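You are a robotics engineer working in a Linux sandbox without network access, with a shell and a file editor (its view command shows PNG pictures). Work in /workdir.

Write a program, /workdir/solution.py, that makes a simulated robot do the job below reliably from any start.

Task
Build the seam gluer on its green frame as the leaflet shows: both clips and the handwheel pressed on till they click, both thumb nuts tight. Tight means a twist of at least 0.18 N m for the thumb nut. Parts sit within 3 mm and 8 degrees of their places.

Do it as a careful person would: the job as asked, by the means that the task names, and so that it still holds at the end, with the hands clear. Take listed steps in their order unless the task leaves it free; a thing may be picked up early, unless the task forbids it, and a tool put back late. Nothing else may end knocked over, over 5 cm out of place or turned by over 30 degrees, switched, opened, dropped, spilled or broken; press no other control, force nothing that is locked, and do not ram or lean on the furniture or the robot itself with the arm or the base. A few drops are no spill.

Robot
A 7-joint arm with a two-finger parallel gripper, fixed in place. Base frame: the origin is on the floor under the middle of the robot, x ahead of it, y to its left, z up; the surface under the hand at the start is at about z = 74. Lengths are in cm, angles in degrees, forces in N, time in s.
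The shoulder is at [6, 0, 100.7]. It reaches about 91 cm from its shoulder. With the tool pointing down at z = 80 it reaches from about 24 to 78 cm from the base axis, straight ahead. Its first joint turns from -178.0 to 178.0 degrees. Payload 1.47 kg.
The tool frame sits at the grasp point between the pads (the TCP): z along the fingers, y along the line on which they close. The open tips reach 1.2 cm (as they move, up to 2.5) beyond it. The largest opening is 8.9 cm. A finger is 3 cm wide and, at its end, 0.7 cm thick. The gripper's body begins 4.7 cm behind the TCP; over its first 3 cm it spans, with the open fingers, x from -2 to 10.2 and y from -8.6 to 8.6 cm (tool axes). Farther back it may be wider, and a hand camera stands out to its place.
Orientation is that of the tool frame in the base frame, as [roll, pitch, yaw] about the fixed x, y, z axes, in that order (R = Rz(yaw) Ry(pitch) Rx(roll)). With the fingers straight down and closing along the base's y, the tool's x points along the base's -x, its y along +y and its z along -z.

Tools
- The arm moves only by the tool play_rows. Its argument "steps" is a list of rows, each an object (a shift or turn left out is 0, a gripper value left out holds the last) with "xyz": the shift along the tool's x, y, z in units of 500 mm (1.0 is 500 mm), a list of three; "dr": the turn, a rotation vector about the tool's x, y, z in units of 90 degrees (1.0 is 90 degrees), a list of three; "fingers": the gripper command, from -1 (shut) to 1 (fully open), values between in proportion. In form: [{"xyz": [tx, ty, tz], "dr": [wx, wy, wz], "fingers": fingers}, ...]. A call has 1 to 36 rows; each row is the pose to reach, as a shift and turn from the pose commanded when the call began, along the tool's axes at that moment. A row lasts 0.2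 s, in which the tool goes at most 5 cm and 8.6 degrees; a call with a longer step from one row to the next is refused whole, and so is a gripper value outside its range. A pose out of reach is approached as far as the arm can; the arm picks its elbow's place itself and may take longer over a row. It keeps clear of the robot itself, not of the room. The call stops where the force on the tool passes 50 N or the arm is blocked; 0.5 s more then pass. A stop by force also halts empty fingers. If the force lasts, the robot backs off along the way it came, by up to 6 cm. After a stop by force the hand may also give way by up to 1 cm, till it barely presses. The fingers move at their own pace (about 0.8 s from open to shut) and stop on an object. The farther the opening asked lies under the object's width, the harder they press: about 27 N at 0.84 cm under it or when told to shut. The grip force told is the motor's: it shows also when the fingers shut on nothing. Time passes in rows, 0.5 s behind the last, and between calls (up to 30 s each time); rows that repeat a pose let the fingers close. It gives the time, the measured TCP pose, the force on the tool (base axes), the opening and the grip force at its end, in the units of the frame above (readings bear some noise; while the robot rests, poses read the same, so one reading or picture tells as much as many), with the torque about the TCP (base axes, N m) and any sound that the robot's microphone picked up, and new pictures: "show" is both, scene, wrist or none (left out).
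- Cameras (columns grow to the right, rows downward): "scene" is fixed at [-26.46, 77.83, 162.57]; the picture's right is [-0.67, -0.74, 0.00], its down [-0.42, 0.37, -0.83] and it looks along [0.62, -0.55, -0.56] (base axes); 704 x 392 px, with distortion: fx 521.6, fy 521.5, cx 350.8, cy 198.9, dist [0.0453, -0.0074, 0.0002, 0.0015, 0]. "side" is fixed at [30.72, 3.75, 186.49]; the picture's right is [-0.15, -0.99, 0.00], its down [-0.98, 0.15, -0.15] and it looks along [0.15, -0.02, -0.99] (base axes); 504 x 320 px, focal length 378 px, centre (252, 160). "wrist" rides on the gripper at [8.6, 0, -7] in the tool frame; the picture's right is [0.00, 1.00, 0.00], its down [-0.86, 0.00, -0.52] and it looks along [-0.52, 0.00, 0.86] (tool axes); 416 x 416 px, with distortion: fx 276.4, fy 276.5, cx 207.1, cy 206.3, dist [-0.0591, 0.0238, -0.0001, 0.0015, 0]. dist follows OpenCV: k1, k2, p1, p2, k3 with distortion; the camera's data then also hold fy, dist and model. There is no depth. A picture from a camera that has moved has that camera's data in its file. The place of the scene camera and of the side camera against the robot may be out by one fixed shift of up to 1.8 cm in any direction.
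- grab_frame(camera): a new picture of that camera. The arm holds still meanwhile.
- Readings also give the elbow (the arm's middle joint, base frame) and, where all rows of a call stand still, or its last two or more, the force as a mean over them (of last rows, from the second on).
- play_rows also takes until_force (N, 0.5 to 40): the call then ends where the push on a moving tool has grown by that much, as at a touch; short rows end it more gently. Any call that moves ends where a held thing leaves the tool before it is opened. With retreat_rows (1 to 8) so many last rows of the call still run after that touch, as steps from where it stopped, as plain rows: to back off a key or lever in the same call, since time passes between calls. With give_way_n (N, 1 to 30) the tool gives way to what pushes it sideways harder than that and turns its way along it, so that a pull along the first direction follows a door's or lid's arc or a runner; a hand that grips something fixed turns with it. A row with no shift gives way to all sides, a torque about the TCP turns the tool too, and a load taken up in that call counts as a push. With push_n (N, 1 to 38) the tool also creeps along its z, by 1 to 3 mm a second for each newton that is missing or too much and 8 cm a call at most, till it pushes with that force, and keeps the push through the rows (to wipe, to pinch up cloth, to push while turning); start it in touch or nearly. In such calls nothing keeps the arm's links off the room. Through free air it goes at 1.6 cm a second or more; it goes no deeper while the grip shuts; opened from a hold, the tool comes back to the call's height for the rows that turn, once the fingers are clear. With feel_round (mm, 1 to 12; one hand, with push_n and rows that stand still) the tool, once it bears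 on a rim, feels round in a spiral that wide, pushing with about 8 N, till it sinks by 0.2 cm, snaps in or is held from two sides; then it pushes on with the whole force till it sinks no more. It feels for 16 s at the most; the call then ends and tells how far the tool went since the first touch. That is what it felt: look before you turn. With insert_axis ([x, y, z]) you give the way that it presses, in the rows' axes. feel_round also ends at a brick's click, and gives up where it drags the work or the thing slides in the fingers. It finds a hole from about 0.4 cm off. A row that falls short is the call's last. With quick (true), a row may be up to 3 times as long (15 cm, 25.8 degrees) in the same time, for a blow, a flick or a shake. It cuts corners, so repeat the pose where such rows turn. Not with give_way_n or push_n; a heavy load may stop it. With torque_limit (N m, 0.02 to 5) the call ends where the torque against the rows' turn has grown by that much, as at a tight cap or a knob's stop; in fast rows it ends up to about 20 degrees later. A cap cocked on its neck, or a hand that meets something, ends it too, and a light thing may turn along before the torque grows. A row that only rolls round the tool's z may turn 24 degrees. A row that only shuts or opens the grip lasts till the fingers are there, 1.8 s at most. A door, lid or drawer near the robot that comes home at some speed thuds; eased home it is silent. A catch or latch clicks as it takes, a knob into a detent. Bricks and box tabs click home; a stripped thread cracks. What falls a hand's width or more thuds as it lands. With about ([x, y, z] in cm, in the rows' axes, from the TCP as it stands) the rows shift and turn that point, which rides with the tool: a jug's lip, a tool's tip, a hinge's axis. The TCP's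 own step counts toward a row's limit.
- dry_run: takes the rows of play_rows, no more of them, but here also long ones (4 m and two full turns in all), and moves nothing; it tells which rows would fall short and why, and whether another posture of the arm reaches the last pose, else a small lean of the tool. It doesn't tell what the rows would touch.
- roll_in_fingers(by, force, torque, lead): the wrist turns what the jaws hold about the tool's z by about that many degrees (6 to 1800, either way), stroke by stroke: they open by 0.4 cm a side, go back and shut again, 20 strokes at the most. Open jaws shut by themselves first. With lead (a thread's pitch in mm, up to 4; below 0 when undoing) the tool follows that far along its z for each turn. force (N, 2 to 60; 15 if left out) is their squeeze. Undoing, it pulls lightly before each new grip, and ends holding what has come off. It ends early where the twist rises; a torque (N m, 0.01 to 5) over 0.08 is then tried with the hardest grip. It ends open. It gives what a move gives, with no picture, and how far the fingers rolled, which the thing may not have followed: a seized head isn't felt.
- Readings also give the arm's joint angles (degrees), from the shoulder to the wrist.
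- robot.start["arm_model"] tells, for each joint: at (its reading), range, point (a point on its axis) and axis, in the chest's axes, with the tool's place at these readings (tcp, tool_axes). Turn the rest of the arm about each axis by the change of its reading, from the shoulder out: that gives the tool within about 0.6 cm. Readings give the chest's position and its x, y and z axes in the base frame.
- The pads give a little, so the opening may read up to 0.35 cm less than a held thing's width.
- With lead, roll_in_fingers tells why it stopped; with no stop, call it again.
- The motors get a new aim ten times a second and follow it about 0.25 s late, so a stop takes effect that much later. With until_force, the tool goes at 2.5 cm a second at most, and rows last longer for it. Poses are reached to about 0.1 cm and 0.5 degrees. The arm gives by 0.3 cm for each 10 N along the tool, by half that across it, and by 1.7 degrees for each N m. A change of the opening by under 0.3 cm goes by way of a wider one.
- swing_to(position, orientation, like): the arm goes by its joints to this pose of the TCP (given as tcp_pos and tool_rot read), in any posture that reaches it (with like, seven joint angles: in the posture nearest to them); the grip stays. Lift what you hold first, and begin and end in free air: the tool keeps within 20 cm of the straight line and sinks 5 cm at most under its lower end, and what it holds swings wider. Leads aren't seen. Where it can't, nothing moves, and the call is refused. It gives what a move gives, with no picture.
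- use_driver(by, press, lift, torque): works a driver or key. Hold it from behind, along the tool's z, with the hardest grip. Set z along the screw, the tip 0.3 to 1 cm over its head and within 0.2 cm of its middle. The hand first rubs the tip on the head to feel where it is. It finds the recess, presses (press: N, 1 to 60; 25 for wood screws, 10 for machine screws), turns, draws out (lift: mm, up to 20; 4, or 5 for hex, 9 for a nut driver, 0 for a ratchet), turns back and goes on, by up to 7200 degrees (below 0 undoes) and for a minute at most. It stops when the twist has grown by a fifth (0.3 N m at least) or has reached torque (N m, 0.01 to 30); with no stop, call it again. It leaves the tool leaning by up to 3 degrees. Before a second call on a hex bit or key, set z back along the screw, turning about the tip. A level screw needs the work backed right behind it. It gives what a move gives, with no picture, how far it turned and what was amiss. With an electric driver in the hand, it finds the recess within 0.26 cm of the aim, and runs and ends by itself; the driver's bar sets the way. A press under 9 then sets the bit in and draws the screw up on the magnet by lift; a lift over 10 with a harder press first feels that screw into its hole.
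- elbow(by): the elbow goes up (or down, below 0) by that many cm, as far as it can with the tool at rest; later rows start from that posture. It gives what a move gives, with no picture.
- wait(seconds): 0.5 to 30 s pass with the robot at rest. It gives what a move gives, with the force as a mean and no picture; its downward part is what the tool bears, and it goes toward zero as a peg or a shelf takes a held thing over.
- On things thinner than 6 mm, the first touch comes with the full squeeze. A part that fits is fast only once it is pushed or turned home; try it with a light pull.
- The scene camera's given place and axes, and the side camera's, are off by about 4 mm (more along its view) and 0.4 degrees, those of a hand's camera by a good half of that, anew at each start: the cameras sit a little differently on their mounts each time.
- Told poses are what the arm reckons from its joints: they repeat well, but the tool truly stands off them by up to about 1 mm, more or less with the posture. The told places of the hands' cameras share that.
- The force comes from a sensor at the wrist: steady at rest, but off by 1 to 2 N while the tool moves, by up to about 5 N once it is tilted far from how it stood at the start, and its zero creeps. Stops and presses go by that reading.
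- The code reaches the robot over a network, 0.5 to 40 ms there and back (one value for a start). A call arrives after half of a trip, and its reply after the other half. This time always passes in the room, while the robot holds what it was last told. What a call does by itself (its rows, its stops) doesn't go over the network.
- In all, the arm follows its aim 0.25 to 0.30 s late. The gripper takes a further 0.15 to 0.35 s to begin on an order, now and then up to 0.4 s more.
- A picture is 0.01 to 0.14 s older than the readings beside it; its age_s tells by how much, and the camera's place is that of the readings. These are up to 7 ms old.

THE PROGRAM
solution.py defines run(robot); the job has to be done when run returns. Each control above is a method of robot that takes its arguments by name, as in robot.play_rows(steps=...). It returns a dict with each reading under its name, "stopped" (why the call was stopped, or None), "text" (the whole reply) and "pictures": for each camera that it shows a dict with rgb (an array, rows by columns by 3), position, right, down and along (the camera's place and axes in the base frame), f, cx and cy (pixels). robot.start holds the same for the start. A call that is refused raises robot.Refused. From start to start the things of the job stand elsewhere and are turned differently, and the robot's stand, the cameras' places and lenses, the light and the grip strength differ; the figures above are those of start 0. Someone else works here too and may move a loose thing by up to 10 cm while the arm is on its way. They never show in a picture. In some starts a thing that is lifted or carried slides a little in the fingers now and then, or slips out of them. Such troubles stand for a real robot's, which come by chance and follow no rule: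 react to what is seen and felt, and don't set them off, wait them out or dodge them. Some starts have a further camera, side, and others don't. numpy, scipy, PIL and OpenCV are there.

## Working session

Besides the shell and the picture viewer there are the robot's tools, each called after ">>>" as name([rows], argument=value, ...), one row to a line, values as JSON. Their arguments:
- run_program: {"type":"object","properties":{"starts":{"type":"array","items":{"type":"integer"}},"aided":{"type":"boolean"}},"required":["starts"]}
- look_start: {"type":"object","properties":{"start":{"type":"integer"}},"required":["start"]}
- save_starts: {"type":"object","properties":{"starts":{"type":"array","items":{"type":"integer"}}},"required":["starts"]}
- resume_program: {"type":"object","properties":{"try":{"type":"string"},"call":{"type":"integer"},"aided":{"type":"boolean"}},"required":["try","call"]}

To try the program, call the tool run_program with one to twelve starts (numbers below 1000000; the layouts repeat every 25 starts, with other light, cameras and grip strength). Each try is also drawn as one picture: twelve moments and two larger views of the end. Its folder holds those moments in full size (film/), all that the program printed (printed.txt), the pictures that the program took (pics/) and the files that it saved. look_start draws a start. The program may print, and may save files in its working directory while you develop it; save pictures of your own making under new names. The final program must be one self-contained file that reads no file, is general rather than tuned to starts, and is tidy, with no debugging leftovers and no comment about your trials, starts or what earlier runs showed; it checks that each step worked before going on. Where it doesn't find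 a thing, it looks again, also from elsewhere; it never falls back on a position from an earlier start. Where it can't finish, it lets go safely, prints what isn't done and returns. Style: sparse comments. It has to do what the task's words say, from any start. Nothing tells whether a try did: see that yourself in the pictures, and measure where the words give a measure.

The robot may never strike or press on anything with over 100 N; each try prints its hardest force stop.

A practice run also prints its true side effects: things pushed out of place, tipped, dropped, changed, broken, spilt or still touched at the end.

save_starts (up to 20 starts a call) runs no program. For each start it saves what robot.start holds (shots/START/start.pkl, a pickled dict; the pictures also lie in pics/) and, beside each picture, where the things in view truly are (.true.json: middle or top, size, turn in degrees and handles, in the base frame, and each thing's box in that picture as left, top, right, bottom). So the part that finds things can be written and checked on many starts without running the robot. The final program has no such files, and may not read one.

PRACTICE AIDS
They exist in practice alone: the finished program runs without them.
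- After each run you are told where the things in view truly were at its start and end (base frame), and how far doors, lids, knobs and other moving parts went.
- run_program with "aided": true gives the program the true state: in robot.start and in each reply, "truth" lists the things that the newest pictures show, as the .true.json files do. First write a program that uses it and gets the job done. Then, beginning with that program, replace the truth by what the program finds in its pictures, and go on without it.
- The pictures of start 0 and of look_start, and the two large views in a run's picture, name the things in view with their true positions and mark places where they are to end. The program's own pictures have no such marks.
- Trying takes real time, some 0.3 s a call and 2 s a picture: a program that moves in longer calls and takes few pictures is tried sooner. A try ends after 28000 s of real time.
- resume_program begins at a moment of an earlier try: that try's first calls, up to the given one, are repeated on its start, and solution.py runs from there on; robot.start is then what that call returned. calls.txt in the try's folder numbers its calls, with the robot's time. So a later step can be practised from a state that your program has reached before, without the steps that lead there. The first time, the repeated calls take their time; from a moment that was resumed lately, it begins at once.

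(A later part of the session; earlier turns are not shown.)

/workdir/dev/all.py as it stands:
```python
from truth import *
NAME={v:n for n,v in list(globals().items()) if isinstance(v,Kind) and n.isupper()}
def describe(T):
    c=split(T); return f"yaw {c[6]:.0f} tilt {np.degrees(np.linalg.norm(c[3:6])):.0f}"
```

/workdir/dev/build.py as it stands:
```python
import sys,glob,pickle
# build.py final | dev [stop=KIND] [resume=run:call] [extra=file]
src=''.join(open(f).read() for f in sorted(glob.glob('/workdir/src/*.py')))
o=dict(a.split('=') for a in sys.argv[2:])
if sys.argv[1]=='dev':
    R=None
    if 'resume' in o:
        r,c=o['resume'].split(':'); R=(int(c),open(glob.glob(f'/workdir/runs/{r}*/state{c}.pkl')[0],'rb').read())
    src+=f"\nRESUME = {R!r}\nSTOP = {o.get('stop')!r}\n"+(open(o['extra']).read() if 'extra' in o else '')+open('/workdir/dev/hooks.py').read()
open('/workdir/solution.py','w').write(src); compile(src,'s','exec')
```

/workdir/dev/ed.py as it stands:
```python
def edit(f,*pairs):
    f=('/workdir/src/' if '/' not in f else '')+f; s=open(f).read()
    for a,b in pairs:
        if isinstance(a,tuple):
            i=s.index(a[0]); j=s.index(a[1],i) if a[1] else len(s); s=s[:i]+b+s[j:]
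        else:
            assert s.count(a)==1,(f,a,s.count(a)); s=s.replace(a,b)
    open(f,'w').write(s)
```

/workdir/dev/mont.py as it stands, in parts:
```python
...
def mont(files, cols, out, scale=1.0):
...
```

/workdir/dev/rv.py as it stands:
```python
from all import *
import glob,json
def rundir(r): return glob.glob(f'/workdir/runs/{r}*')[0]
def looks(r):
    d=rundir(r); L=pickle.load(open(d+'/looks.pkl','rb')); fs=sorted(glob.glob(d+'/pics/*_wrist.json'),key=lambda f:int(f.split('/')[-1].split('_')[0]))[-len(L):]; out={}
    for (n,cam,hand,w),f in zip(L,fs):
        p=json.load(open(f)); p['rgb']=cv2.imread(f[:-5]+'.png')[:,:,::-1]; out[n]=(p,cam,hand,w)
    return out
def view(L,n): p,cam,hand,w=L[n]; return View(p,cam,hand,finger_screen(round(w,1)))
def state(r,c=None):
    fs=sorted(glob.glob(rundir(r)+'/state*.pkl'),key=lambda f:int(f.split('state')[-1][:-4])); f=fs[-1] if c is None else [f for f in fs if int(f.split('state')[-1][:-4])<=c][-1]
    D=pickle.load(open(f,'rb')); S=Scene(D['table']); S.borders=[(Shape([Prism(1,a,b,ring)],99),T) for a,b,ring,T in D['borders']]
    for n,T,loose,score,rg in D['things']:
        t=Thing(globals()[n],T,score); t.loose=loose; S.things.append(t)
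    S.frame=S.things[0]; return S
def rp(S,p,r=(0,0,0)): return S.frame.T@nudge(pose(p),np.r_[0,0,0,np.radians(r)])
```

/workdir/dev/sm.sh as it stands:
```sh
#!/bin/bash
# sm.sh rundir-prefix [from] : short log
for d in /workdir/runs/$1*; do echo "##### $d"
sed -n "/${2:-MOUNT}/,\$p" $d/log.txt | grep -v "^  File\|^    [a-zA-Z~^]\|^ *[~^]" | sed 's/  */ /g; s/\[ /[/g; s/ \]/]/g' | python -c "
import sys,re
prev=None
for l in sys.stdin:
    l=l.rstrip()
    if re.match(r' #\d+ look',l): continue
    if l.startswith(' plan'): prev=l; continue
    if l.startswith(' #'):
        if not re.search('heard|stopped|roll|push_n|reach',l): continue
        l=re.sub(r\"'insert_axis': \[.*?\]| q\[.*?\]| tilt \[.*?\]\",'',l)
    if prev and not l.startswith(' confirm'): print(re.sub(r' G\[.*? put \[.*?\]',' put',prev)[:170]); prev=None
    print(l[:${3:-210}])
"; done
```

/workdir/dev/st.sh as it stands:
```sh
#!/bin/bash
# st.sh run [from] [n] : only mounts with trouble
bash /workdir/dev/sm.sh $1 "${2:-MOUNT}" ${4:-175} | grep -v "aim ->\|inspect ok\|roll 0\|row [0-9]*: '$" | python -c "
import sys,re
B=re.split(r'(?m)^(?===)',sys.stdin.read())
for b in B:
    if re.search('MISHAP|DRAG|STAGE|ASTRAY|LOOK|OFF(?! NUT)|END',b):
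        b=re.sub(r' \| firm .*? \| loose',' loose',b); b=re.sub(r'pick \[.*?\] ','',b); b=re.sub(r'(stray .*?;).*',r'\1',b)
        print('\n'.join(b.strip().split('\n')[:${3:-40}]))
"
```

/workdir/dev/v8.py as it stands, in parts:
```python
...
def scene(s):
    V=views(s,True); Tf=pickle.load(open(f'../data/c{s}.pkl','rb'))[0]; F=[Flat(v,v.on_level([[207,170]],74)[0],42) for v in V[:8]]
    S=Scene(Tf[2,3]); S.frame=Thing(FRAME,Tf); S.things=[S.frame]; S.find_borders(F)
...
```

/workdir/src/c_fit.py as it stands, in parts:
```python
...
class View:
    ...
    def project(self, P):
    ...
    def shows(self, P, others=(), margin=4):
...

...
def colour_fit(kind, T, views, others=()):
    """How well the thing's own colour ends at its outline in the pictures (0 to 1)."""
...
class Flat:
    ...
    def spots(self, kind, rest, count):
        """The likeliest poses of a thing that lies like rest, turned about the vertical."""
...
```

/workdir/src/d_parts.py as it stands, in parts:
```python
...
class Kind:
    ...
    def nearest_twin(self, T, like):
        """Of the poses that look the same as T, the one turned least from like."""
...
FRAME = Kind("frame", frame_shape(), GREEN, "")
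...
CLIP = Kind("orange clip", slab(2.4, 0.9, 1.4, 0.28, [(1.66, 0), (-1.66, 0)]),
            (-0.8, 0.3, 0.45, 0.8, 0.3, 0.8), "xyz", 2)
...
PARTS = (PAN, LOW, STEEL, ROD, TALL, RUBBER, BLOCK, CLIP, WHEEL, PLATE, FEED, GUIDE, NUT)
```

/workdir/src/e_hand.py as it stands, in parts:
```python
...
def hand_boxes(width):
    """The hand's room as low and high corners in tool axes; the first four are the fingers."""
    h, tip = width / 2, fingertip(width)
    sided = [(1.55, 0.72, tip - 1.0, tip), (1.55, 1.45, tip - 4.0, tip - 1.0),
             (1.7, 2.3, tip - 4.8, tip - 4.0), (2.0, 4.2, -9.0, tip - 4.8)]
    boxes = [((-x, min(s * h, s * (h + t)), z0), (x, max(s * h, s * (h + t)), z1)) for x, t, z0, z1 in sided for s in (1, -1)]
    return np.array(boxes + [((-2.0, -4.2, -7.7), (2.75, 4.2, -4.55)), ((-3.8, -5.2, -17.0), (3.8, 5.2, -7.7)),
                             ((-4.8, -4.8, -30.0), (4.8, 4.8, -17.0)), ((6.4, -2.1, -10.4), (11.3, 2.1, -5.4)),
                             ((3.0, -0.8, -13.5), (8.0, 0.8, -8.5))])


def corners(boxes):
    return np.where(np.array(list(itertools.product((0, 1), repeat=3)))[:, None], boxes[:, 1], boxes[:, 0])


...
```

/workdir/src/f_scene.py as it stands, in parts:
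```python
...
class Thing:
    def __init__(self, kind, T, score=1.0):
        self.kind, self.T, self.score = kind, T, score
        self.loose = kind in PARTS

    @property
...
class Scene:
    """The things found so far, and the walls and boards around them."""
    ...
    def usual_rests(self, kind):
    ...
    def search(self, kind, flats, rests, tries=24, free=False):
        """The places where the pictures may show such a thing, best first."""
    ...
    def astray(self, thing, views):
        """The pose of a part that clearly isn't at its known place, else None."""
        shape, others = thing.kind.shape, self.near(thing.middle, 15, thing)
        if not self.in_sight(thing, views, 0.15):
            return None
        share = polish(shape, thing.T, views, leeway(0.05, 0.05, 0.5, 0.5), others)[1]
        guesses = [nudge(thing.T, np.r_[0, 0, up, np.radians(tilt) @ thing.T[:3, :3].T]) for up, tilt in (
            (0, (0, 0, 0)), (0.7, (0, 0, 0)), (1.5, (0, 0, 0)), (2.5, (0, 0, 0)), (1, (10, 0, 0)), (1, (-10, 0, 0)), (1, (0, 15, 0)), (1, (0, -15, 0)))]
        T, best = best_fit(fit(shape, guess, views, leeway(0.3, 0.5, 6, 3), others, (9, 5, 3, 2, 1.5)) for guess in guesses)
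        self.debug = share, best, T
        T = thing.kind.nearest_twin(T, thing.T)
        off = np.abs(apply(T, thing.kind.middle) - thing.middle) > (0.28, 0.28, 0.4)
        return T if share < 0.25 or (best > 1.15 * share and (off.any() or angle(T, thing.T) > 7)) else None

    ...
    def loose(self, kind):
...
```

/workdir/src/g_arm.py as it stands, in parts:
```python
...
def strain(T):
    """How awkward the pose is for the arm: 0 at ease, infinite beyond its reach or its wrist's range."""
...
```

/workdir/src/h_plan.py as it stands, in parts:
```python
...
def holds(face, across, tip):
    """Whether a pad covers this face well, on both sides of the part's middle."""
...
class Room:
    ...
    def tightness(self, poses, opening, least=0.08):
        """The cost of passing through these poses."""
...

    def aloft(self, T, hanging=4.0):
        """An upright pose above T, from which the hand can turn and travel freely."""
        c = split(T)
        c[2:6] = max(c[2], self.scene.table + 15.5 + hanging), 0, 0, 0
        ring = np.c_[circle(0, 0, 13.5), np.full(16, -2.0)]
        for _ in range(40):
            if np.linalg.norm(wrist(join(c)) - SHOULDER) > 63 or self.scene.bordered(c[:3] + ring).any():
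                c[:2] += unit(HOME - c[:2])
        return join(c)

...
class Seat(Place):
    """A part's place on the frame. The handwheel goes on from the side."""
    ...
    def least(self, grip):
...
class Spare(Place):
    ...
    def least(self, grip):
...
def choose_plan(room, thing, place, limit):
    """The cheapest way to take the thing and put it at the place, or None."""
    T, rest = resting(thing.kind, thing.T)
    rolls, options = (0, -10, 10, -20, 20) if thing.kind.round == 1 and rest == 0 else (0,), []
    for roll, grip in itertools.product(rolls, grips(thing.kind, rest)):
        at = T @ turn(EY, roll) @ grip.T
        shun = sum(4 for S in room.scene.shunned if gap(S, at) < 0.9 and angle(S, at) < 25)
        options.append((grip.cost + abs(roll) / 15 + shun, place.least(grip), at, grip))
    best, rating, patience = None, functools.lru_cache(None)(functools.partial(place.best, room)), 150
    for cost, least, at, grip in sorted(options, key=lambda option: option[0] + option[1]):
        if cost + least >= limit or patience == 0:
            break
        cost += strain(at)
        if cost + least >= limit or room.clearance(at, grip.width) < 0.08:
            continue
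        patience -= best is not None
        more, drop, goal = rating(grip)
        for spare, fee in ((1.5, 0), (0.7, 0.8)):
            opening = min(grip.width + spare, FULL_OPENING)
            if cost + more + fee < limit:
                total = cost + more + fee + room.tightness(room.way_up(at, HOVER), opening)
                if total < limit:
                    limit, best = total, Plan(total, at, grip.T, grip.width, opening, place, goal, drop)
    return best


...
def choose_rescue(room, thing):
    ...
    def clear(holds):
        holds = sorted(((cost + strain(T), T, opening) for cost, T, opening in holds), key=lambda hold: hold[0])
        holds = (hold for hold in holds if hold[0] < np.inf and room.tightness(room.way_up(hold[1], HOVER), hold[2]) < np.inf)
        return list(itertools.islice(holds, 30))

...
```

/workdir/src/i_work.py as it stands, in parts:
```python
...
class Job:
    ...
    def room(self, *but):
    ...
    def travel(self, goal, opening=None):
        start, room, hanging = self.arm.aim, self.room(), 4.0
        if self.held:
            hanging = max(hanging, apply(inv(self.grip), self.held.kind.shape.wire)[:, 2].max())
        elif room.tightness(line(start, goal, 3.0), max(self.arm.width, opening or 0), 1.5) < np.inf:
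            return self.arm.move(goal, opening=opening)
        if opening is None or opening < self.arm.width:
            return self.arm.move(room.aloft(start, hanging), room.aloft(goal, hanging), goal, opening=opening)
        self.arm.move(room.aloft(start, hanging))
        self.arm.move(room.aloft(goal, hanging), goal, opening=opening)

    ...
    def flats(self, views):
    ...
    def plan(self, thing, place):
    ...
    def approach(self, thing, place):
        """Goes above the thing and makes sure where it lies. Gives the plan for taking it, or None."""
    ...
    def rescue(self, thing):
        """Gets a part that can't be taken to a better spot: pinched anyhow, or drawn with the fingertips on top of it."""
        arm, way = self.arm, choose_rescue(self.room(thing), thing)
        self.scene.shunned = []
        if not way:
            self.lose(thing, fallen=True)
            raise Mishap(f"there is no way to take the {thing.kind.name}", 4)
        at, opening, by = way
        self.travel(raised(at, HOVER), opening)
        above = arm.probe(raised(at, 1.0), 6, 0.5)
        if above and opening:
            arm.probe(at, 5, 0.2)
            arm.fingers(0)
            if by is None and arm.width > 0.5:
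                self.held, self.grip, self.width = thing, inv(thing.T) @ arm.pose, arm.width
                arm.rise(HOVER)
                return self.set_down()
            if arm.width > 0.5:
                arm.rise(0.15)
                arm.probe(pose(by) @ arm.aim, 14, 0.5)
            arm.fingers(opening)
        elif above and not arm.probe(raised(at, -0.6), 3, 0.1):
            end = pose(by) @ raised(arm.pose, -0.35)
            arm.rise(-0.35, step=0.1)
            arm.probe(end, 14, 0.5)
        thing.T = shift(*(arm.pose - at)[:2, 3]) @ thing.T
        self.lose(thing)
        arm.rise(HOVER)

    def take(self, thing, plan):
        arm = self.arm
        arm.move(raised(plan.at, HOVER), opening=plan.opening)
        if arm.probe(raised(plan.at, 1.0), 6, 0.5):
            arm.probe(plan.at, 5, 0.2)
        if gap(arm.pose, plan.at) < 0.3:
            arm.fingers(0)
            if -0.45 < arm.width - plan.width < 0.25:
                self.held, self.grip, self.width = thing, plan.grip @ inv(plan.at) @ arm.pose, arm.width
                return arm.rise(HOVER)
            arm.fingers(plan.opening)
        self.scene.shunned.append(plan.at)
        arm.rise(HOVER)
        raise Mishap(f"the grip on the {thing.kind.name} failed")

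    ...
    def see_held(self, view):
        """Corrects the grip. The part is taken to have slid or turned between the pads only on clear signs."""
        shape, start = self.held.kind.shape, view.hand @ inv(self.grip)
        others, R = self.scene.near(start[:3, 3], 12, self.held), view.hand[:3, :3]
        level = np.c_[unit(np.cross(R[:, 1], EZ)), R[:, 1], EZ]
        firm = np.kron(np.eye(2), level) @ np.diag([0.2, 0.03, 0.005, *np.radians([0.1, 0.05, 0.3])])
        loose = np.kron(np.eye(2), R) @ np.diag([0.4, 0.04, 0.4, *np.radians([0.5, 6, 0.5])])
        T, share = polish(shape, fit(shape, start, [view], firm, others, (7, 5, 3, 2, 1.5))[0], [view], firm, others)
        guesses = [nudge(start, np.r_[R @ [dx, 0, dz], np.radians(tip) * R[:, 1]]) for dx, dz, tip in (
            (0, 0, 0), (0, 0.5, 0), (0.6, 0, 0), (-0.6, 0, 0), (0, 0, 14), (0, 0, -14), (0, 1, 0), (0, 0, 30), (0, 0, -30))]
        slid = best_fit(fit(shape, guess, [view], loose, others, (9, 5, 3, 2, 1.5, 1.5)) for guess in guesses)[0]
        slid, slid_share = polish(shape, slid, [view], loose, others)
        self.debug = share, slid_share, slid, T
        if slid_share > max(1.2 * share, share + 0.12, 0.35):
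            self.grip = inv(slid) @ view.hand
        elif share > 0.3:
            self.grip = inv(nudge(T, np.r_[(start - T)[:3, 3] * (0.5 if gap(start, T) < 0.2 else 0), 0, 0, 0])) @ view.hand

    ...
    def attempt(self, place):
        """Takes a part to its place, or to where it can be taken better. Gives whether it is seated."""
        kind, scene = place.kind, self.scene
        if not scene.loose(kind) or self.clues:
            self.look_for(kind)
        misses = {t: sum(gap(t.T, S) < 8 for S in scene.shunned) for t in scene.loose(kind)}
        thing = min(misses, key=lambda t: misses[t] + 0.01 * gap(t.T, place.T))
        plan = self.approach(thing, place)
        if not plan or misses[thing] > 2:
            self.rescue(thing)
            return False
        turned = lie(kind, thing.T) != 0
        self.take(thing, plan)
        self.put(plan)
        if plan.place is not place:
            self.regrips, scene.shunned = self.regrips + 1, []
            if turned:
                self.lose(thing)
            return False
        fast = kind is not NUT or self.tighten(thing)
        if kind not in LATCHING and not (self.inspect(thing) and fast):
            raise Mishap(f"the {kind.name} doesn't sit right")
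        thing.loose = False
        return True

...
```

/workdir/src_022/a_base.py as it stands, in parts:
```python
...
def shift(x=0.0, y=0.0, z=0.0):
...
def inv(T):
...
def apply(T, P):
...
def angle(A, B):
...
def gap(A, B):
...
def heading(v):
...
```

```bash
cd /workdir/dev; cp -r ../src ../src_024; python - <<'E'
from ed import edit
edit('e_hand.py',(("    return np.array(boxes + [","\n\ndef corners"),
'''    body = [((-2.3, -5.0, -7.7), (3.0, 5.0, -4.55)), ((-3.8, -5.2, -17.0), (3.8, 5.2, -7.7)),
            ((-5.75, -1.7, -11.8), (-3.8, 1.7, -8.0)), ((-4.8, -4.8, -30.0), (4.8, 4.8, -17.0))]
    camera = [((6.4, -2.1, -10.4), (11.3, 2.1, -5.4)), ((3.0, -0.8, -13.5), (8.0, 0.8, -8.5))]
    return np.array(boxes + body + camera)
'''))
edit('i_work.py',
("""        start, room, hanging = self.arm.aim, self.room(), 4.0
""","""        start, room, hanging = self.arm.aim, self.room(), 4.0
        widths = set(np.linspace(self.arm.width, self.arm.width if opening is None else opening, 3))
"""),
("elif room.tightness(line(start, goal, 3.0), max(self.arm.width, opening or 0), 1.5) < np.inf:",
 "elif all(room.tightness(line(start, goal, 2.0), width, 1.5) < np.inf for width in widths):"),
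("""        self.scene.shunned = []
        if not way:""","""        if not way:"""),
("""        at, opening, by = way
""","""        at, opening, by = way
        self.scene.shunned.append(at)
"""),
("""        self.scene.shunned.append(plan.at)
""","""        self.scene.shunned.append(plan.at)
        thing.misses += 1
"""),
(("        misses = {t: sum","        plan = self.approach(thing, place)"),
"""        thing = min(scene.loose(kind), key=lambda t: t.misses + 0.01 * gap(t.T, place.T))
"""),
("misses[thing] > 2","thing.misses > 2"),
("self.regrips, scene.shunned = self.regrips + 1, []","self.regrips, thing.misses = self.regrips + 1, 0"),
("        self.debug = share, slid_share, slid, T\n",""),
)
edit('f_scene.py',("        self.debug = share, best, T\n",""),
("        self.loose = kind in PARTS\n","        self.loose, self.misses = kind in PARTS, 0\n"))
edit('h_plan.py',
("""        shun = sum(4 for S in room.scene.shunned if gap(S, at) < 0.9 and angle(S, at) < 25)
        options.append((grip.cost + abs(roll) / 15 + shun, place.least(grip), at, grip))""",
"""        options.append((grip.cost + abs(roll) / 15 + 4 * room.failures(at), place.least(grip), at, grip))"""),
("""    def aloft(self""",'''    def failures(self, T):
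        """How often about this pose has been tried in vain."""
        return sum(gap(S, T) < 0.9 and angle(S, T) < 25 for S in self.scene.shunned)

    def aloft(self'''),
("""        holds = sorted(((cost + strain(T), T, opening) for cost, T, opening in holds), key=lambda hold: hold[0])
""","""        holds = [(cost + strain(T), T, opening) for cost, T, opening in holds if not room.failures(T)]
        holds.sort(key=lambda hold: hold[0])
"""))
s=open('build.py').read()
s=s.replace("    R=None\n","""    R=None
    for mark,line in (("        if slid_share > max(","        self.debug = share, slid_share, slid, T\\n"),("        T = thing.kind.nearest_twin(T, thing.T)\\n","        self.debug = share, best, T\\n")):
        assert src.count(mark)==1,mark; src=src.replace(mark,line+mark)
""")
open('build.py','w').write(s)
E
python build.py dev; cat truth.py | head -5; export OMP_NUM_THREADS=1
(timeout 550 python p3.py 0 0 1 2 3 4 5 > o1 2>&1 &) ; timeout 550 python p3.py 0 6 7 8 9 10 11 > o2 2>&1; sleep 20; cat o1 o2
```

```text
from gfit import *
import time
for f in ('d_parts','e_hand','f_scene','g_arm','h_plan','i_work'): exec(compile(open(f'/workdir/src/{f}.py').read(),f,'exec'))
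def data(s): return pickle.load(open(f'/workdir/data/s{s}.pkl','rb'))
def toolpose(p): return pose(p['tcp'],Rotation.from_euler('xyz',p['rot'],degrees=True).as_matrix())
0 [57. -7.] 50s LOW pinch@[82. 21.]o4.5/40 3/0, BLO drag@[88. 20.][-13.   0.]o0/45 2/6, CLIP LACK, WHE 1/22>/0 5/13/13
1 [57. -2.] 26s WHE 1/13>/0 5/13/13, NUT 3/30
2 [57. -2.] 28s TAL 6/38, WHE 1/13>/0 5/13/13
3 [57. -2.] 31s BLO 6/30, WHE 1/13>/0 2/6/6, GUI 0/0> 1/0
4 [57.  3.] 27s CLI 15/38> 1/0, WHE 0/6>/0 5/13/13, GUI 14/45> 1/0
5 [57. -7.] 23s WHE 1/22>/0 5/13/13, PLA 14/45> 2/0
6 [57. -7.] 37s BLO 1/13> 1/0, CLI pinch@[ 66. -48.]o5.6/40 1/0, WHE 1/22>/0 5/13/13, GUI 15/45> 1/0
7 [62. -7.] 24s TAL 8/30> 0/0, CLI 7/30, WHE 2/33>/0 5/13/13
8 [57. -7.] 29s WHE 1/22>/0 5/13/13, NUT 8/45
9 [57.  3.] 25s ROD LACK, CLI pinch@[ 79. -38.]o5.8/48 1/0, WHE 0/6>/0 5/13/13, NUT 3/30
10 [57.  3.] 28s WHE 0/6>/0 5/13/13, PLA pinch@[71. 47.]o7.1/56 2/0, NUT 7/30
11 [57. -7.] 28s CLI 14/38> 1/0, WHE 1/22>/0 5/13/13, PLA 11/38> 2/0
```

```bash
cd /workdir/dev; python - <<'E'
from ed import edit
edit('e_hand.py',(("    body = [","    camera = ["),
'''    body = [((-2.0, -5.0, -6.2), (2.75, 5.0, -4.55)), ((-2.45, -5.0, -7.7), (3.1, 5.0, -6.2)),
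            ((-3.8, -5.2, -17.0), (3.8, 5.2, -7.7)), ((-5.75, -1.7, -11.8), (-3.8, 1.7, -8.0)),
            ((-4.8, -4.8, -30.0), (4.8, 4.8, -17.0))]
'''))
E
python build.py dev; export OMP_NUM_THREADS=1
cat > c8.py <<'E'
from rv import *
S=state('024_start0',346); J=Job.__new__(Job); J.scene=S; J.held=None; J.regrips=0
t=S.loose(CLIP)[0]; place=Seat(CLIP,S.frame.T@shift(0,7.42,11.83),1.77,0)
p=J.plan(t,place); print(p.cost,describe(p.at),(inv(S.frame.T)@p.at)[:3,3],p.place is place,p.width)
E
python c8.py
(timeout 550 python p3.py 0 1 2 3 4 > o1 2>&1 &) ; timeout 550 python p3.py 0 7 8 9 10 > o2 2>&1; sleep 10; cat o1 o2
```

```text
7.164665200810158 yaw -100 tilt 13 [ -0.872 -12.584   2.731] True 4.8
1 [57. -2.] 24s WHE 6/21/6, NUT 3/30
2 [57. -2.] 23s TAL 6/38, WHE 6/21/6
3 [57. -2.] 30s BLO 6/30, WHE 6/21/6, GUI 0/0> 1/0
4 [57.  3.] 25s CLI 15/38> 1/0, WHE 5/12/6, GUI 14/45> 1/0
7 [62. -7.] 29s TAL 8/30> 0/0, CLI 7/30, WHE 2/33>/0 4/6/6
8 [57. -7.] 28s WHE 1/22>/0 4/6/6, NUT 8/45
9 [57.  3.] 23s ROD LACK, CLI pinch@[ 79. -38.]o5.8/48 1/0, WHE 5/12/6, NUT 3/30
10 [57.  3.] 25s WHE 5/12/6, PLA pinch@[71. 47.]o7.1/56 2/0, NUT 7/30
```

>>> run_program(starts=[12,13,14,15])

```text
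start 12: the program ran to its end; ended at 1432 s after 538 calls; force stops 0; side effects: none; picture: runs/026_start12/film.png
truly, at the start (base frame, cm): low bronze bearing middle [28.6, 25.0, 74.9], turned -120.0 degrees; low bronze bearing middle [70.8, -15.4, 74.9], turned 92.0 degrees; tall white bearing middle [70.8, -1.9, 75.9], turned 113.0 degrees; tall white bearing middle [54.4, 13.0, 75.9], turned -93.0 degrees; black pressure block middle [49.9, 4.8, 75.0], turned -46.0 degrees; black pressure block middle [43.3, 1.6, 75.0], turned -104.0 degrees; steel paste roller middle [49.4, -36.3, 77.5], turned 0.0 degrees; red rubber roller middle [56.9, -35.2, 77.5], turned 0.0 degrees; brass metering rod middle [63.4, -34.1, 77.4], turned 0.0 degrees; paste pan middle [66.0, 5.5, 75.8], turned 7.0 degrees; feed table middle [51.1, 22.3, 74.3], turned -82.0 degrees; yellow delivery plate middle [66.4, 29.9, 75.2], turned -90.0 degrees; blue side guide middle [64.5, 17.6, 74.6], turned 95.0 degrees; blue side guide middle [46.9, 12.3, 74.6], turned -138.0 degrees; orange clip middle [70.7, -38.6, 74.7], turned 30.0 degrees; thumb nut middle [53.6, -52.7, 74.7], turned -138.0 degrees
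truly, at the end (base frame, cm): low bronze bearing middle [57.0, -4.3, 78.9], turned -90.0 degrees; low bronze bearing middle [57.0, -19.2, 78.9], turned 90.0 degrees; tall white bearing middle [57.0, -19.1, 81.7], turned 90.0 degrees; tall white bearing middle [57.0, -4.3, 81.7], turned -90.0 degrees; black pressure block middle [57.0, -19.1, 84.7], turned -90.0 degrees; black pressure block middle [57.0, -4.3, 84.7], turned -90.0 degrees; steel paste roller middle [57.0, -12.7, 79.8], turned 0.0 degrees; red rubber roller middle [57.0, -11.7, 83.6], turned 0.0 degrees; brass metering rod middle [59.8, -10.7, 80.6], turned 0.0 degrees; paste pan middle [57.1, -11.7, 76.8], turned -90.0 degrees; feed table middle [51.4, -11.7, 81.7], turned 90.0 degrees; yellow delivery plate middle [63.2, -11.7, 81.4], turned 90.0 degrees; blue side guide middle [51.4, -7.4, 82.6], turned 90.0 degrees; blue side guide middle [51.5, -16.2, 82.6], turned -90.0 degrees; orange clip middle [57.0, -4.3, 86.5], turned 90.0 degrees; thumb nut middle [50.1, -7.3, 83.9], turned -157.0 degrees
the handwheel isn't where it was; trying again
the handwheel isn't where it was; trying again
the grip on the yellow delivery plate failed; trying again
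the yellow delivery plate isn't where it was; trying again

start 13: the program ran to its end; ended at 826 s after 423 calls; force stops 0; side effects: none; picture: runs/026_start13/film.png
truly, at the start (base frame, cm): low bronze bearing middle [56.9, 15.4, 74.9], turned 115.0 degrees; low bronze bearing middle [32.6, 10.4, 74.9], turned 167.0 degrees; tall white bearing middle [34.4, 23.1, 75.9], turned 78.0 degrees; tall white bearing middle [39.2, -2.0, 75.9], turned 47.0 degrees; black pressure block middle [75.8, 23.1, 75.0], turned -81.0 degrees; black pressure block middle [48.6, 1.8, 75.0], turned 52.0 degrees; steel paste roller middle [49.4, -41.3, 77.5], turned 0.0 degrees; red rubber roller middle [56.9, -40.2, 77.5], turned 0.0 degrees; brass metering rod middle [63.4, -39.1, 77.4], turned 0.0 degrees; paste pan middle [70.4, -6.3, 75.8], turned 127.0 degrees; feed table middle [53.3, 26.3, 75.7], turned -90.0 degrees; yellow delivery plate middle [68.1, 19.2, 74.4], turned -95.0 degrees; blue side guide middle [37.2, -10.9, 74.6], turned 109.0 degrees; blue side guide middle [34.7, 3.7, 74.6], turned -92.0 degrees; orange clip middle [74.0, -39.0, 74.7], turned 142.0 degrees; thumb nut middle [63.3, -55.5, 74.7], turned -45.0 degrees
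truly, at the end (base frame, cm): low bronze bearing middle [57.0, -24.1, 78.9], turned 90.0 degrees; low bronze bearing middle [57.0, -9.3, 78.9], turned 90.0 degrees; tall white bearing middle [57.1, -9.3, 81.7], turned 90.0 degrees; tall white bearing middle [57.1, -24.1, 81.7], turned 90.0 degrees; black pressure block middle [57.0, -9.3, 84.7], turned -90.0 degrees; black pressure block middle [57.1, -24.1, 84.7], turned 90.0 degrees; steel paste roller middle [57.0, -17.9, 79.8], turned 0.0 degrees; red rubber roller middle [57.0, -16.8, 83.6], turned 0.0 degrees; brass metering rod middle [59.7, -15.6, 80.6], turned 0.0 degrees; paste pan middle [57.0, -16.7, 76.8], turned 90.0 degrees; feed table middle [53.3, 26.3, 75.7], turned -90.0 degrees; yellow delivery plate middle [68.1, 19.2, 74.4], turned -95.0 degrees; blue side guide middle [37.2, -10.9, 74.6], turned 109.0 degrees; blue side guide middle [34.7, 3.7, 74.6], turned -92.0 degrees; orange clip middle [57.0, -24.1, 86.5], turned 90.0 degrees; thumb nut middle [63.3, -55.5, 74.7], turned -45.0 degrees
no orange clip is in sight; trying again
no orange clip is in sight; trying again
no orange clip is in sight; trying again
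Stopped: the orange clip couldn't be seated. Not done: orange clip, handwheel, yellow delivery plate, feed table, blue side guide, blue side guide, thumb nut, thumb nut

start 14: the program ran to its end; ended at 67 s after 61 calls; force stops 0; side effects: none; picture: runs/026_start14/film.png
truly, at the start (base frame, cm): low bronze bearing middle [76.6, 41.2, 74.9], turned 118.0 degrees; low bronze bearing middle [54.6, 15.3, 74.9], turned 165.0 degrees; tall white bearing middle [38.3, -3.4, 75.9], turned 103.0 degrees; tall white bearing middle [63.2, 23.4, 75.9], turned -179.0 degrees; black pressure block middle [43.7, 11.5, 75.0], turned 150.0 degrees; black pressure block middle [59.2, 18.2, 75.0], turned -91.0 degrees; steel paste roller middle [49.4, -21.3, 77.5], turned 0.0 degrees; red rubber roller middle [56.9, -20.2, 77.5], turned 0.0 degrees; brass metering rod middle [63.4, -19.1, 77.4], turned 0.0 degrees; paste pan middle [70.8, 15.0, 75.8], turned -93.0 degrees; feed table middle [46.7, 46.5, 74.3], turned -94.0 degrees; yellow delivery plate middle [66.1, 34.4, 74.4], turned -68.0 degrees; blue side guide middle [34.4, 18.0, 74.6], turned -96.0 degrees; blue side guide middle [76.8, 32.2, 74.6], turned -147.0 degrees; orange clip middle [76.8, -23.6, 74.7], turned -82.0 degrees; thumb nut middle [61.7, -38.2, 74.7], turned 17.0 degrees
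truly, at the end (base frame, cm): low bronze bearing middle [76.6, 41.2, 74.9], turned 118.0 degrees; low bronze bearing middle [54.6, 15.3, 74.9], turned 165.0 degrees; tall white bearing middle [38.3, -3.4, 75.9], turned 103.0 degrees; tall white bearing middle [63.2, 23.4, 75.9], turned -179.0 degrees; black pressure block middle [43.7, 11.5, 75.0], turned 150.0 degrees; black pressure block middle [59.2, 18.2, 75.0], turned -91.0 degrees; steel paste roller middle [49.4, -21.3, 77.5], turned 0.0 degrees; red rubber roller middle [56.9, -20.2, 77.5], turned 0.0 degrees; brass metering rod middle [63.4, -19.1, 77.4], turned 0.0 degrees; paste pan middle [70.8, 15.0, 75.8], turned -93.0 degrees; feed table middle [46.7, 46.5, 74.3], turned -94.0 degrees; yellow delivery plate middle [66.1, 34.4, 74.4], turned -68.0 degrees; blue side guide middle [34.4, 18.0, 74.6], turned -96.0 degrees; blue side guide middle [76.8, 32.2, 74.6], turned -147.0 degrees; orange clip middle [76.8, -23.6, 74.7], turned -82.0 degrees; thumb nut middle [61.7, -38.2, 74.7], turned 17.0 degrees
Stopped: the frame isn't in sight. Not done: paste pan, low bronze bearing, low bronze bearing, steel paste roller, brass metering rod, tall white bearing, tall white bearing, red rubber roller, black pressure block, black pressure block, orange clip, orange clip, handwheel, yellow delivery plate, feed table, blue side guide, blue side guide, thumb nut, thumb nut
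().aloft(job.arm.aim, 12))
                 ~~~~~~~~^^
  File "solution.py", line 1423, in room
    return Room(self.scene, self.held, *but)
  File "solution.py", line 1177, in __init__
    self.cloud = np.vstack(self.clouds)
                 ~~~~~~~~~^^^^^^^^^^^^^
    return _nx.concatenate(arrs, 0, dtype=dtype, casting=casting)
           ~~~~~~~~~~~~~~~^^^^^^^^^^^^^^^^^^^^^^^^^^^^^^^^^^^^^^^
ValueError: need at least one array to concatenate

start 15: the program ran to its end; ended at 1805 s after 829 calls; force stops 0; side effects: none; picture: runs/026_start15/film.png
truly, at the start (base frame, cm): low bronze bearing middle [72.5, 21.8, 74.9], turned -89.0 degrees; low bronze bearing middle [51.9, 26.3, 74.9], turned 67.0 degrees; tall white bearing middle [72.1, 15.0, 75.9], turned 107.0 degrees; tall white bearing middle [38.9, 33.6, 75.9], turned 113.0 degrees; black pressure block middle [47.2, 20.7, 75.0], turned 53.0 degrees; black pressure block middle [78.5, 37.4, 75.0], turned -138.0 degrees; steel paste roller middle [49.4, -26.3, 77.5], turned 0.0 degrees; red rubber roller middle [56.9, -25.2, 77.5], turned 0.0 degrees; brass metering rod middle [63.4, -24.1, 77.4], turned 0.0 degrees; paste pan middle [59.3, 18.7, 75.8], turned -177.0 degrees; feed table middle [53.3, 41.3, 75.7], turned -90.0 degrees; yellow delivery plate middle [62.5, 41.3, 75.8], turned -90.0 degrees; blue side guide middle [78.6, 25.6, 74.6], turned 5.0 degrees; blue side guide middle [61.2, 27.2, 74.6], turned 149.0 degrees; orange clip middle [36.0, -28.8, 74.7], turned 134.0 degrees; thumb nut middle [40.4, 2.3, 74.7], turned -3.0 degrees
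truly, at the end (base frame, cm): low bronze bearing middle [57.0, -9.2, 78.9], turned -90.0 degrees; low bronze bearing middle [57.0, 5.7, 78.9], turned 90.0 degrees; tall white bearing middle [57.1, -9.2, 81.7], turned 90.0 degrees; tall white bearing middle [57.1, 5.7, 81.7], turned 90.0 degrees; black pressure block middle [57.0, -9.2, 84.7], turned 90.0 degrees; black pressure block middle [57.1, 5.7, 84.7], turned -90.0 degrees; steel paste roller middle [57.0, -2.7, 79.8], turned 0.0 degrees; red rubber roller middle [57.1, -1.9, 83.6], turned 0.0 degrees; brass metering rod middle [59.8, -0.7, 80.6], turned 0.0 degrees; paste pan middle [57.0, -1.7, 76.8], turned -90.0 degrees; feed table middle [51.3, 0.0, 80.7], turned -132.0 degrees; yellow delivery plate middle [63.1, -1.7, 81.4], turned -90.0 degrees; blue side guide middle [78.6, 25.6, 74.6], turned 5.0 degrees; blue side guide middle [61.2, 27.2, 74.6], turned 149.0 degrees; orange clip middle [57.0, 5.7, 86.5], turned 90.0 degrees; thumb nut middle [40.4, 2.3, 74.7], turned -3.0 degrees
a move fell short (stopped in row 8: the held thing left the tool; the commanded pose is now the measured one); trying again
a move fell short (stopped in row 16: the held thing left the tool; the commanded pose is now the measured one); trying again
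the grip on the feed table failed; trying again
the grip on the feed table failed; trying again
the grip on the feed table failed; trying again
there is no way to take the feed table; trying again
the grip on the feed table failed; trying again
the grip on the feed table failed; trying again
the grip on the feed table failed; trying again
the feed table isn't where it was; trying again
there is no way to take the feed table; trying again
Stopped: the feed table couldn't be seated. Not done: feed table, blue side guide, blue side guide, thumb nut, thumb nut
```

```bash
cd /workdir/dev; export OMP_NUM_THREADS=1; python - <<'E'
from rv import *
L=looks('026_start14'); print(list(L))
ims=[L[n][0]['rgb'][:,:,::-1] for n in list(L)[:10]]
mont(ims,5,'../out/m.png',0.8)
J=Job.__new__(Job); S=J.scene=Scene(74.0)
V=[view(L,n) for n in list(L)[:10]]; F=J.flats(V)
for i,f in enumerate(F):
    print(i,[(round(float(s),2),T[:2,3].round(1),round(heading(T[:3,0]))) for s,T in f.spots(FRAME,S.usual_rests(FRAME)[0],3)])
r=S.search(FRAME,F,S.usual_rests(FRAME),tries=3)
for t in r[:6]: print(t.T[:3,3].round(2),round(heading(t.T[:3,0])),t.score)
T=shift(57,3.3,74)
for v in V:
    P=apply(T,[[-9,0,0.93],[7.8,0,0.93],[-9,7,0.93],[-9,-7,0.93],[6,7.5,0.93],[6,-7.5,0.93]])
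    ok=v.shows(P)
    if ok.any(): uv=v.project(P[ok]).astype(int); print(v.tint[uv[:,1],uv[:,0]].round(2).tolist())
E
```

```text
[3, 5, 7, 9, 11, 13, 15, 17, 19, 21, 23, 25, 27, 29, 31, 33, 35, 37, 39, 41, 43, 45, 47, 49, 51, 53, 55, 57, 59, 61]
0 []
1 [(0.13, array([55.8, -3.7]), -95), (0.13, array([57.3,  3.1]), -179), (0.12, array([56. ,  1.8]), -86)]
2 [(0.21, array([57.3,  2.8]), 175), (0.18, array([55.6,  2.5]), 179), (0.16, array([53.6,  2.5]), -91)]
3 [(0.25, array([57.6,  3.1]), 2), (0.23, array([55.8,  3.1]), -179), (0.18, array([52.8,  3.4]), 0)]
4 []
5 []
6 []
7 [(0.14, array([55.5,  3.9]), 90), (0.12, array([57.3,  5.7]), -2), (0.11, array([56.3,  2.2]), -90)]
8 [(0.34, array([57.2,  3.1]), -2), (0.18, array([50.7,  3.1]), 177), (0.14, array([61.7,  2.3]), 173)]
9 []
[57.36  3.24 74.4 ] 0 0.19791056739525983
[57.37  3.22 74.47] 0 0.19702576658329882
[57.38  3.22 74.48] 0 0.19700431747674274
[57.35  3.21 74.37] 0 0.19422310594120995
[55.94  3.27 74.4 ] 180 0.07837385005619454
[55.82  3.27 74.34] -179 0.06770863264818382
[[-0.1599999964237213, -0.17000000178813934, -0.009999999776482582]]
[[0.07999999821186066, -0.15000000596046448, -0.009999999776482582], [0.10999999940395355, -0.10999999940395355, -0.019999999552965164], [-0.11999999731779099, -0.1899999976158142, 0.009999999776482582], [-0.3700000047683716, -0.3100000023841858, 0.03999999910593033]]
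[[-0.18000000715255737, -0.25, 0.019999999552965164], [0.009999999776482582, 0.019999999552965164, 0.05000000074505806], [-0.3100000023841858, -0.27000001072883606, 0.05000000074505806], [-0.27000001072883606, -0.27000001072883606, 0.019999999552965164]]
[[-0.5199999809265137, -0.27000001072883606, 0.029999999329447746], [-0.9200000166893005, -0.3700000047683716, 0.10000000149011612], [-0.6600000262260437, -0.3700000047683716, 0.10000000149011612], [-0.5400000214576721, -0.3100000023841858, 0.11999999731779099], [-0.7599999904632568, -0.4099999964237213, 0.09000000357627869]]
[[-0.5799999833106995, -0.4000000059604645, 0.10999999940395355], [-0.6600000262260437, -0.4300000071525574, 0.10000000149011612]]
[[-0.1599999964237213, 0.019999999552965164, 0.07000000029802322], [-0.7599999904632568, -0.47999998927116394, 0.10000000149011612]]
[[-0.14000000059604645, -0.019999999552965164, 0.03999999910593033], [-0.3400000035762787, -0.05000000074505806, 0.10000000149011612], [-0.5, -0.41999998688697815, 0.10000000149011612], [-0.9300000071525574, -0.47999998927116394, 0.05999999865889549]]
[[-0.23999999463558197, -0.27000001072883606, 0.03999999910593033], [-0.25999999046325684, -0.2199999988079071, 0.03999999910593033], [-0.6600000262260437, -0.27000001072883606, 0.03999999910593033], [-0.3799999952316284, -0.27000001072883606, 0.05999999865889549], [-0.17000000178813934, -0.23999999463558197, 0.05000000074505806], [-0.41999998688697815, -0.25999999046325684, 0.05999999865889549]]
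[[0.5099999904632568, -0.009999999776482582, -0.03999999910593033]]
```

View /workdir/out/m.png

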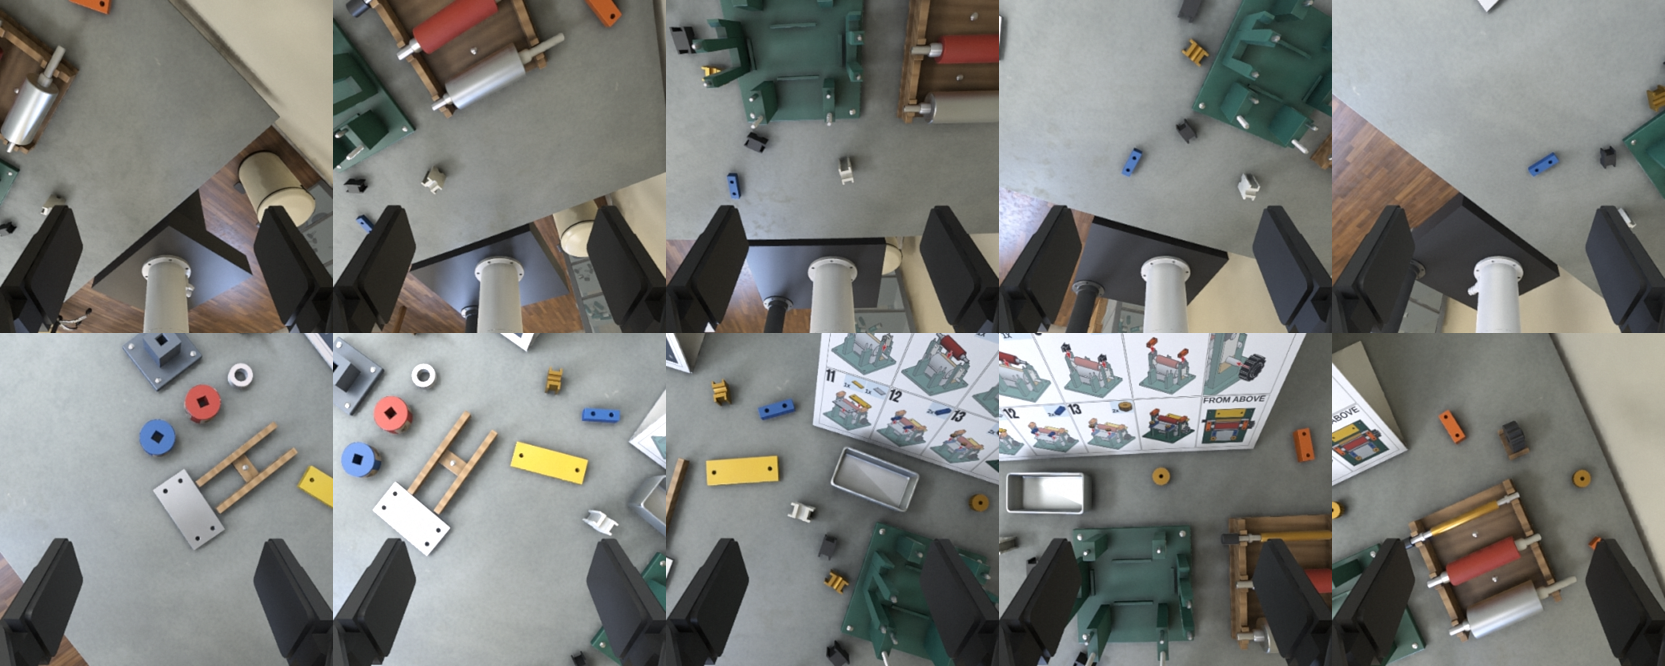

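```bash
cd /workdir/dev; export OMP_NUM_THREADS=1; cat > c9.py <<'E'
from rv import *
for r in sys.argv[1:]:
    L=looks(r); J=Job.__new__(Job); S=J.scene=Scene(74.0)
    V=[view(L,n) for n in list(L)[:10]]; F=J.flats(V)
    res=S.search(FRAME,F,S.usual_rests(FRAME),tries=3); b=res[0]
    o=[t for t in res if gap(t.T,b.T)>2 or angle(t.T,b.T)>20][0]
    vs=[v for v in V if v.shows(apply(b.T,[FRAME.middle])).all()]
    print(r,b.T[:3,3].round(2),round(heading(b.T[:3,0])),'%.2f other %.2f colour %.2f'%(b.score,o.score,colour_fit(FRAME,b.T,vs)),flush=True)
E
python c9.py 024_start0 022_start1 022_start2 015_start3 017_start4 024_start6 023_start7 > o1 & python c9.py 016_start8 024_start9 024_start10 026_start12 026_start13 026_start14 026_start15 > o2; wait; cat o1 o2; grep -A26 SURVEY ../runs/026_start13/log.txt | cut -c1-400;  bash st.sh 026_start13 "MOUNT CLIP" 30
```

```text
024_start0 [57.15 -6.43 73.99] 0 0.31 other 0.11 colour 0.67
022_start1 [57.14 -2.09 73.77] 0 0.34 other 0.11 colour 0.63
022_start2 [57.07 -1.69 73.98] 0 0.38 other 0.11 colour 0.68
015_start3 [57.11 -1.82 74.54] 0 0.32 other 0.10 colour 0.62
017_start4 [56.97  3.25 73.56] 0 0.28 other 0.09 colour 0.60
024_start6 [57.37 -6.81 73.77] 0 0.49 other 0.15 colour 0.70
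023_start7 [62.54 -6.48 73.97] 0 0.32 other 0.09 colour 0.72
016_start8 [57.18 -6.81 74.32] 0 0.24 other 0.09 colour 0.56
024_start9 [57.13  3.48 74.11] 0 0.27 other 0.10 colour 0.58
024_start10 [57.16  3.48 74.21] 0 0.32 other 0.08 colour 0.61
026_start12 [ 57.34 -11.45  73.92] 0 0.41 other 0.13 colour 0.69
026_start13 [ 57.07 -16.97  74.  ] 0 0.35 other 0.10 colour 0.64
026_start14 [57.36  3.24 74.4 ] 0 0.20 other 0.08 colour 0.48
026_start15 [57.06 -1.63 73.87] 0 0.43 other 0.11 colour 0.68
SURVEY frame [ 56.98 -16.73  73.97] corr [-0.14  0.16  0.12] [(-3, array([12.25, 57.6 ]), 116.0), (-6, array([14. , 56.6]), 115.5), (-6, array([14.25, 54.1 ]), 115.0), (-5, array([15.5, 50.1]), 115.0), (-5, array([16.25, 40.6 ]), 62.4), (0, array([ 20.25, -21.4 ]), 21.4)] 
     FRAME [ 56.18 -16.73  80.22] 1.00
     RUBBER [ 56.91 -40.25  77.51] 0.63
     PAN [70.38 -6.27 75.78] 0.66
     PLATE [68.17 19.23 74.46] 0.84
     FEED [53.33 26.32 75.65] 0.85
     CLIP [ 74.05 -39.07  74.71] 0.79
     GUIDE [34.76  3.68 74.57] 0.80
     GUIDE [ 37.21 -10.93  74.64] 0.79
     LOW [56.97 15.39 74.92] 0.73
     LOW [32.55 10.44 74.87] 0.70
     NUT [ 69.33 -27.01  74.83] 0.75
     REST [57.49 26.34 74.69] 0.69
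     TALL [34.37 23.18 75.89] 0.70
     TALL [39.26 -2.01 75.94] 0.64
     BLOCK [75.81 23.1  75.06] 0.67
     BLOCK [48.66  1.76 75.06] 0.63
     NUT [67.75 63.17 74.68] 0.37
     ROD [ 63.45 -39.19  77.48] 0.48
     WHEEL [58.78 45.31 76.39] 0.37
     RACK [ 56.75 -40.31  75.5 ] 0.25
     CRADLE [58.76 45.2  74.57] 1.00
== MOUNT PAN (0, 0, 1.0) after call 33 real 180 robot 56
  plan PAN at [70.38 -6.27 75.78] cost 1.9 pick [13.33 10.56  5.54] yaw -52.9 tilt [-10.3  -7.8] w5.80 G[0.   0.13 5.53] put [0.   0.13 6.53] yaw -90.0 tilt [-13.  -0.] drop 0.0 direct
   #34 t78 play 21  -> [13.32 10.57 12.47] yaw -53.0 tilt [-10.3  -7.6] F[-1.   0.2  0.1] w7.28 q[-13  -4  48  52] 
   #35 look
  confirm 0.67 moved [ 0.02  0.02 -0.01] 0.2 
== MOUNT CLIP (0, 7.42, 11.83) after call 272 real 1022 robot 733
 LOOK FOR CLIP
 stray [-1.59 -31.92 1.18] r[89.6 1.8 -9.] 0.29 ;
 stray
 stray
 MISHAP no orange clip is in sight 6
 LOOK FOR CLIP
 stray
 stray
 stray
 MISHAP no orange clip is in sight 6
 LOOK FOR CLIP
 stray
 stray
 stray
 MISHAP no orange clip is in sight 6
 MISHAP the orange clip couldn't be seated
END real 1309s robot 984 cpu 284
```

```bash
cd /workdir/dev; export OMP_NUM_THREADS=1; python - <<'E'
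from rv import *
L=looks('026_start13'); print(list(L)[:17])
ims=[L[n][0]['rgb'][:,:,::-1] for n in list(L)[:10]]
mont(ims,5,'../out/m.png',0.8)
import glob
a=cv2.imread(rundir('026_start13')+'/pics/000_scene.png'); print(glob.glob(rundir('026_start13')+'/pics/000*'))
M=cv2.imread('../out/m.png'); b=cv2.resize(a,None,fx=1.6,fy=1.6)
out=np.zeros((M.shape[0]+b.shape[0],M.shape[1],3),np.uint8); out[:M.shape[0]]=M; out[M.shape[0]:,:b.shape[1]]=b
c=cv2.imread(rundir('026_start13')+'/pics/000_wrist.png'); out[M.shape[0]:M.shape[0]+416,b.shape[1]:b.shape[1]+416]=c
cv2.imwrite('../out/m.png',out)
E
sed -n '/MOUNT STEEL/,/MOUNT ROD/p' ../runs/026_start13/log.txt | grep -v "#" | cut -c1-200
```

```text
[3, 5, 7, 9, 11, 13, 15, 17, 19, 21, 23, 25, 27, 29, 31, 33, 35]
['/workdir/runs/026_start13/pics/000_scene.png', '/workdir/runs/026_start13/pics/000_wrist.json', '/workdir/runs/026_start13/pics/000_scene.json', '/workdir/runs/026_start13/pics/000_wrist.png', '/workdir/runs/026_start13/pics/000_side.json', '/workdir/runs/026_start13/pics/000_side.png']
== MOUNT STEEL (0, 0, 5.8) after call 78 real 354 robot 212
  LOOK FOR STEEL
  stray [ 4.4  37.77  2.24] r[ -0.2   0.2 -90.7] 0.34 ; [-0.38 -0.68  4.89] r[  0.   -4.3 177.3] 0.34 ;
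  stray [-2.92 43.44  2.63] r[  -0.    -0.  -179.8] 0.25 ;
  stray [0.35 0.53 5.38] r[  0.   -1.  179.5] 0.31 ; [ 0.3  -0.86  5.26] r[ 0.3  0.  -0.6] 0.27 ;
  stray [-0.29 -0.7   4.93] r[  -0.     0.9 -178.2] 0.25 ;
  stray [ 1.81 -1.37  9.38] r[  -0.    -5.1 -179.1] 0.37 ; [16.29 65.56  4.88] r[-1.1  0.  -0.5] 0.31 ;
  stray [ -7.64 -23.65   3.48] r[ 0.9  0.  -0.8] 0.57 ;
  plan STEEL at [ 49.33 -41.49  77.43] cost 1.2 pick [ -7.64 -23.68   5.33] yaw -90.8 tilt [ 0.9 -0. ] w4.43 G[0.   0.   1.85] put [0.   0.   7.65] yaw -90.0 tilt [ 0. -0.] drop 0.0 direct
  confirm 0.49 moved [ 0.12  0.24 -0.09] 0.7 
  plan STEEL at [ 49.46 -41.25  77.34] cost 1.2 pick [ -7.53 -23.43   5.24] yaw -90.1 tilt [ 0.7 -0. ] w4.43 G[0.   0.   1.85] put [0.   0.   7.65] yaw -90.0 tilt [ 0. -0.] drop 0.0 direct
  held 0.52 slid [ 0.01 -0.   -0.  ] 0.3 | firm [ 0.02 -0.   -0.01] | loose 0.56 [ 0.04  0.   -0.06] 0.0 
  aim -> tool [-0.02  0.06  7.63] yaw -90.3 tilt [-0.2  0.1] drop 0.0
  inspect ok 0.69 free 0.69 [ 0.06 -0.03  0.12] 1.3 
== MOUNT ROD (2.78, 0, 6.6) after call 166 real 729 robot 454
```

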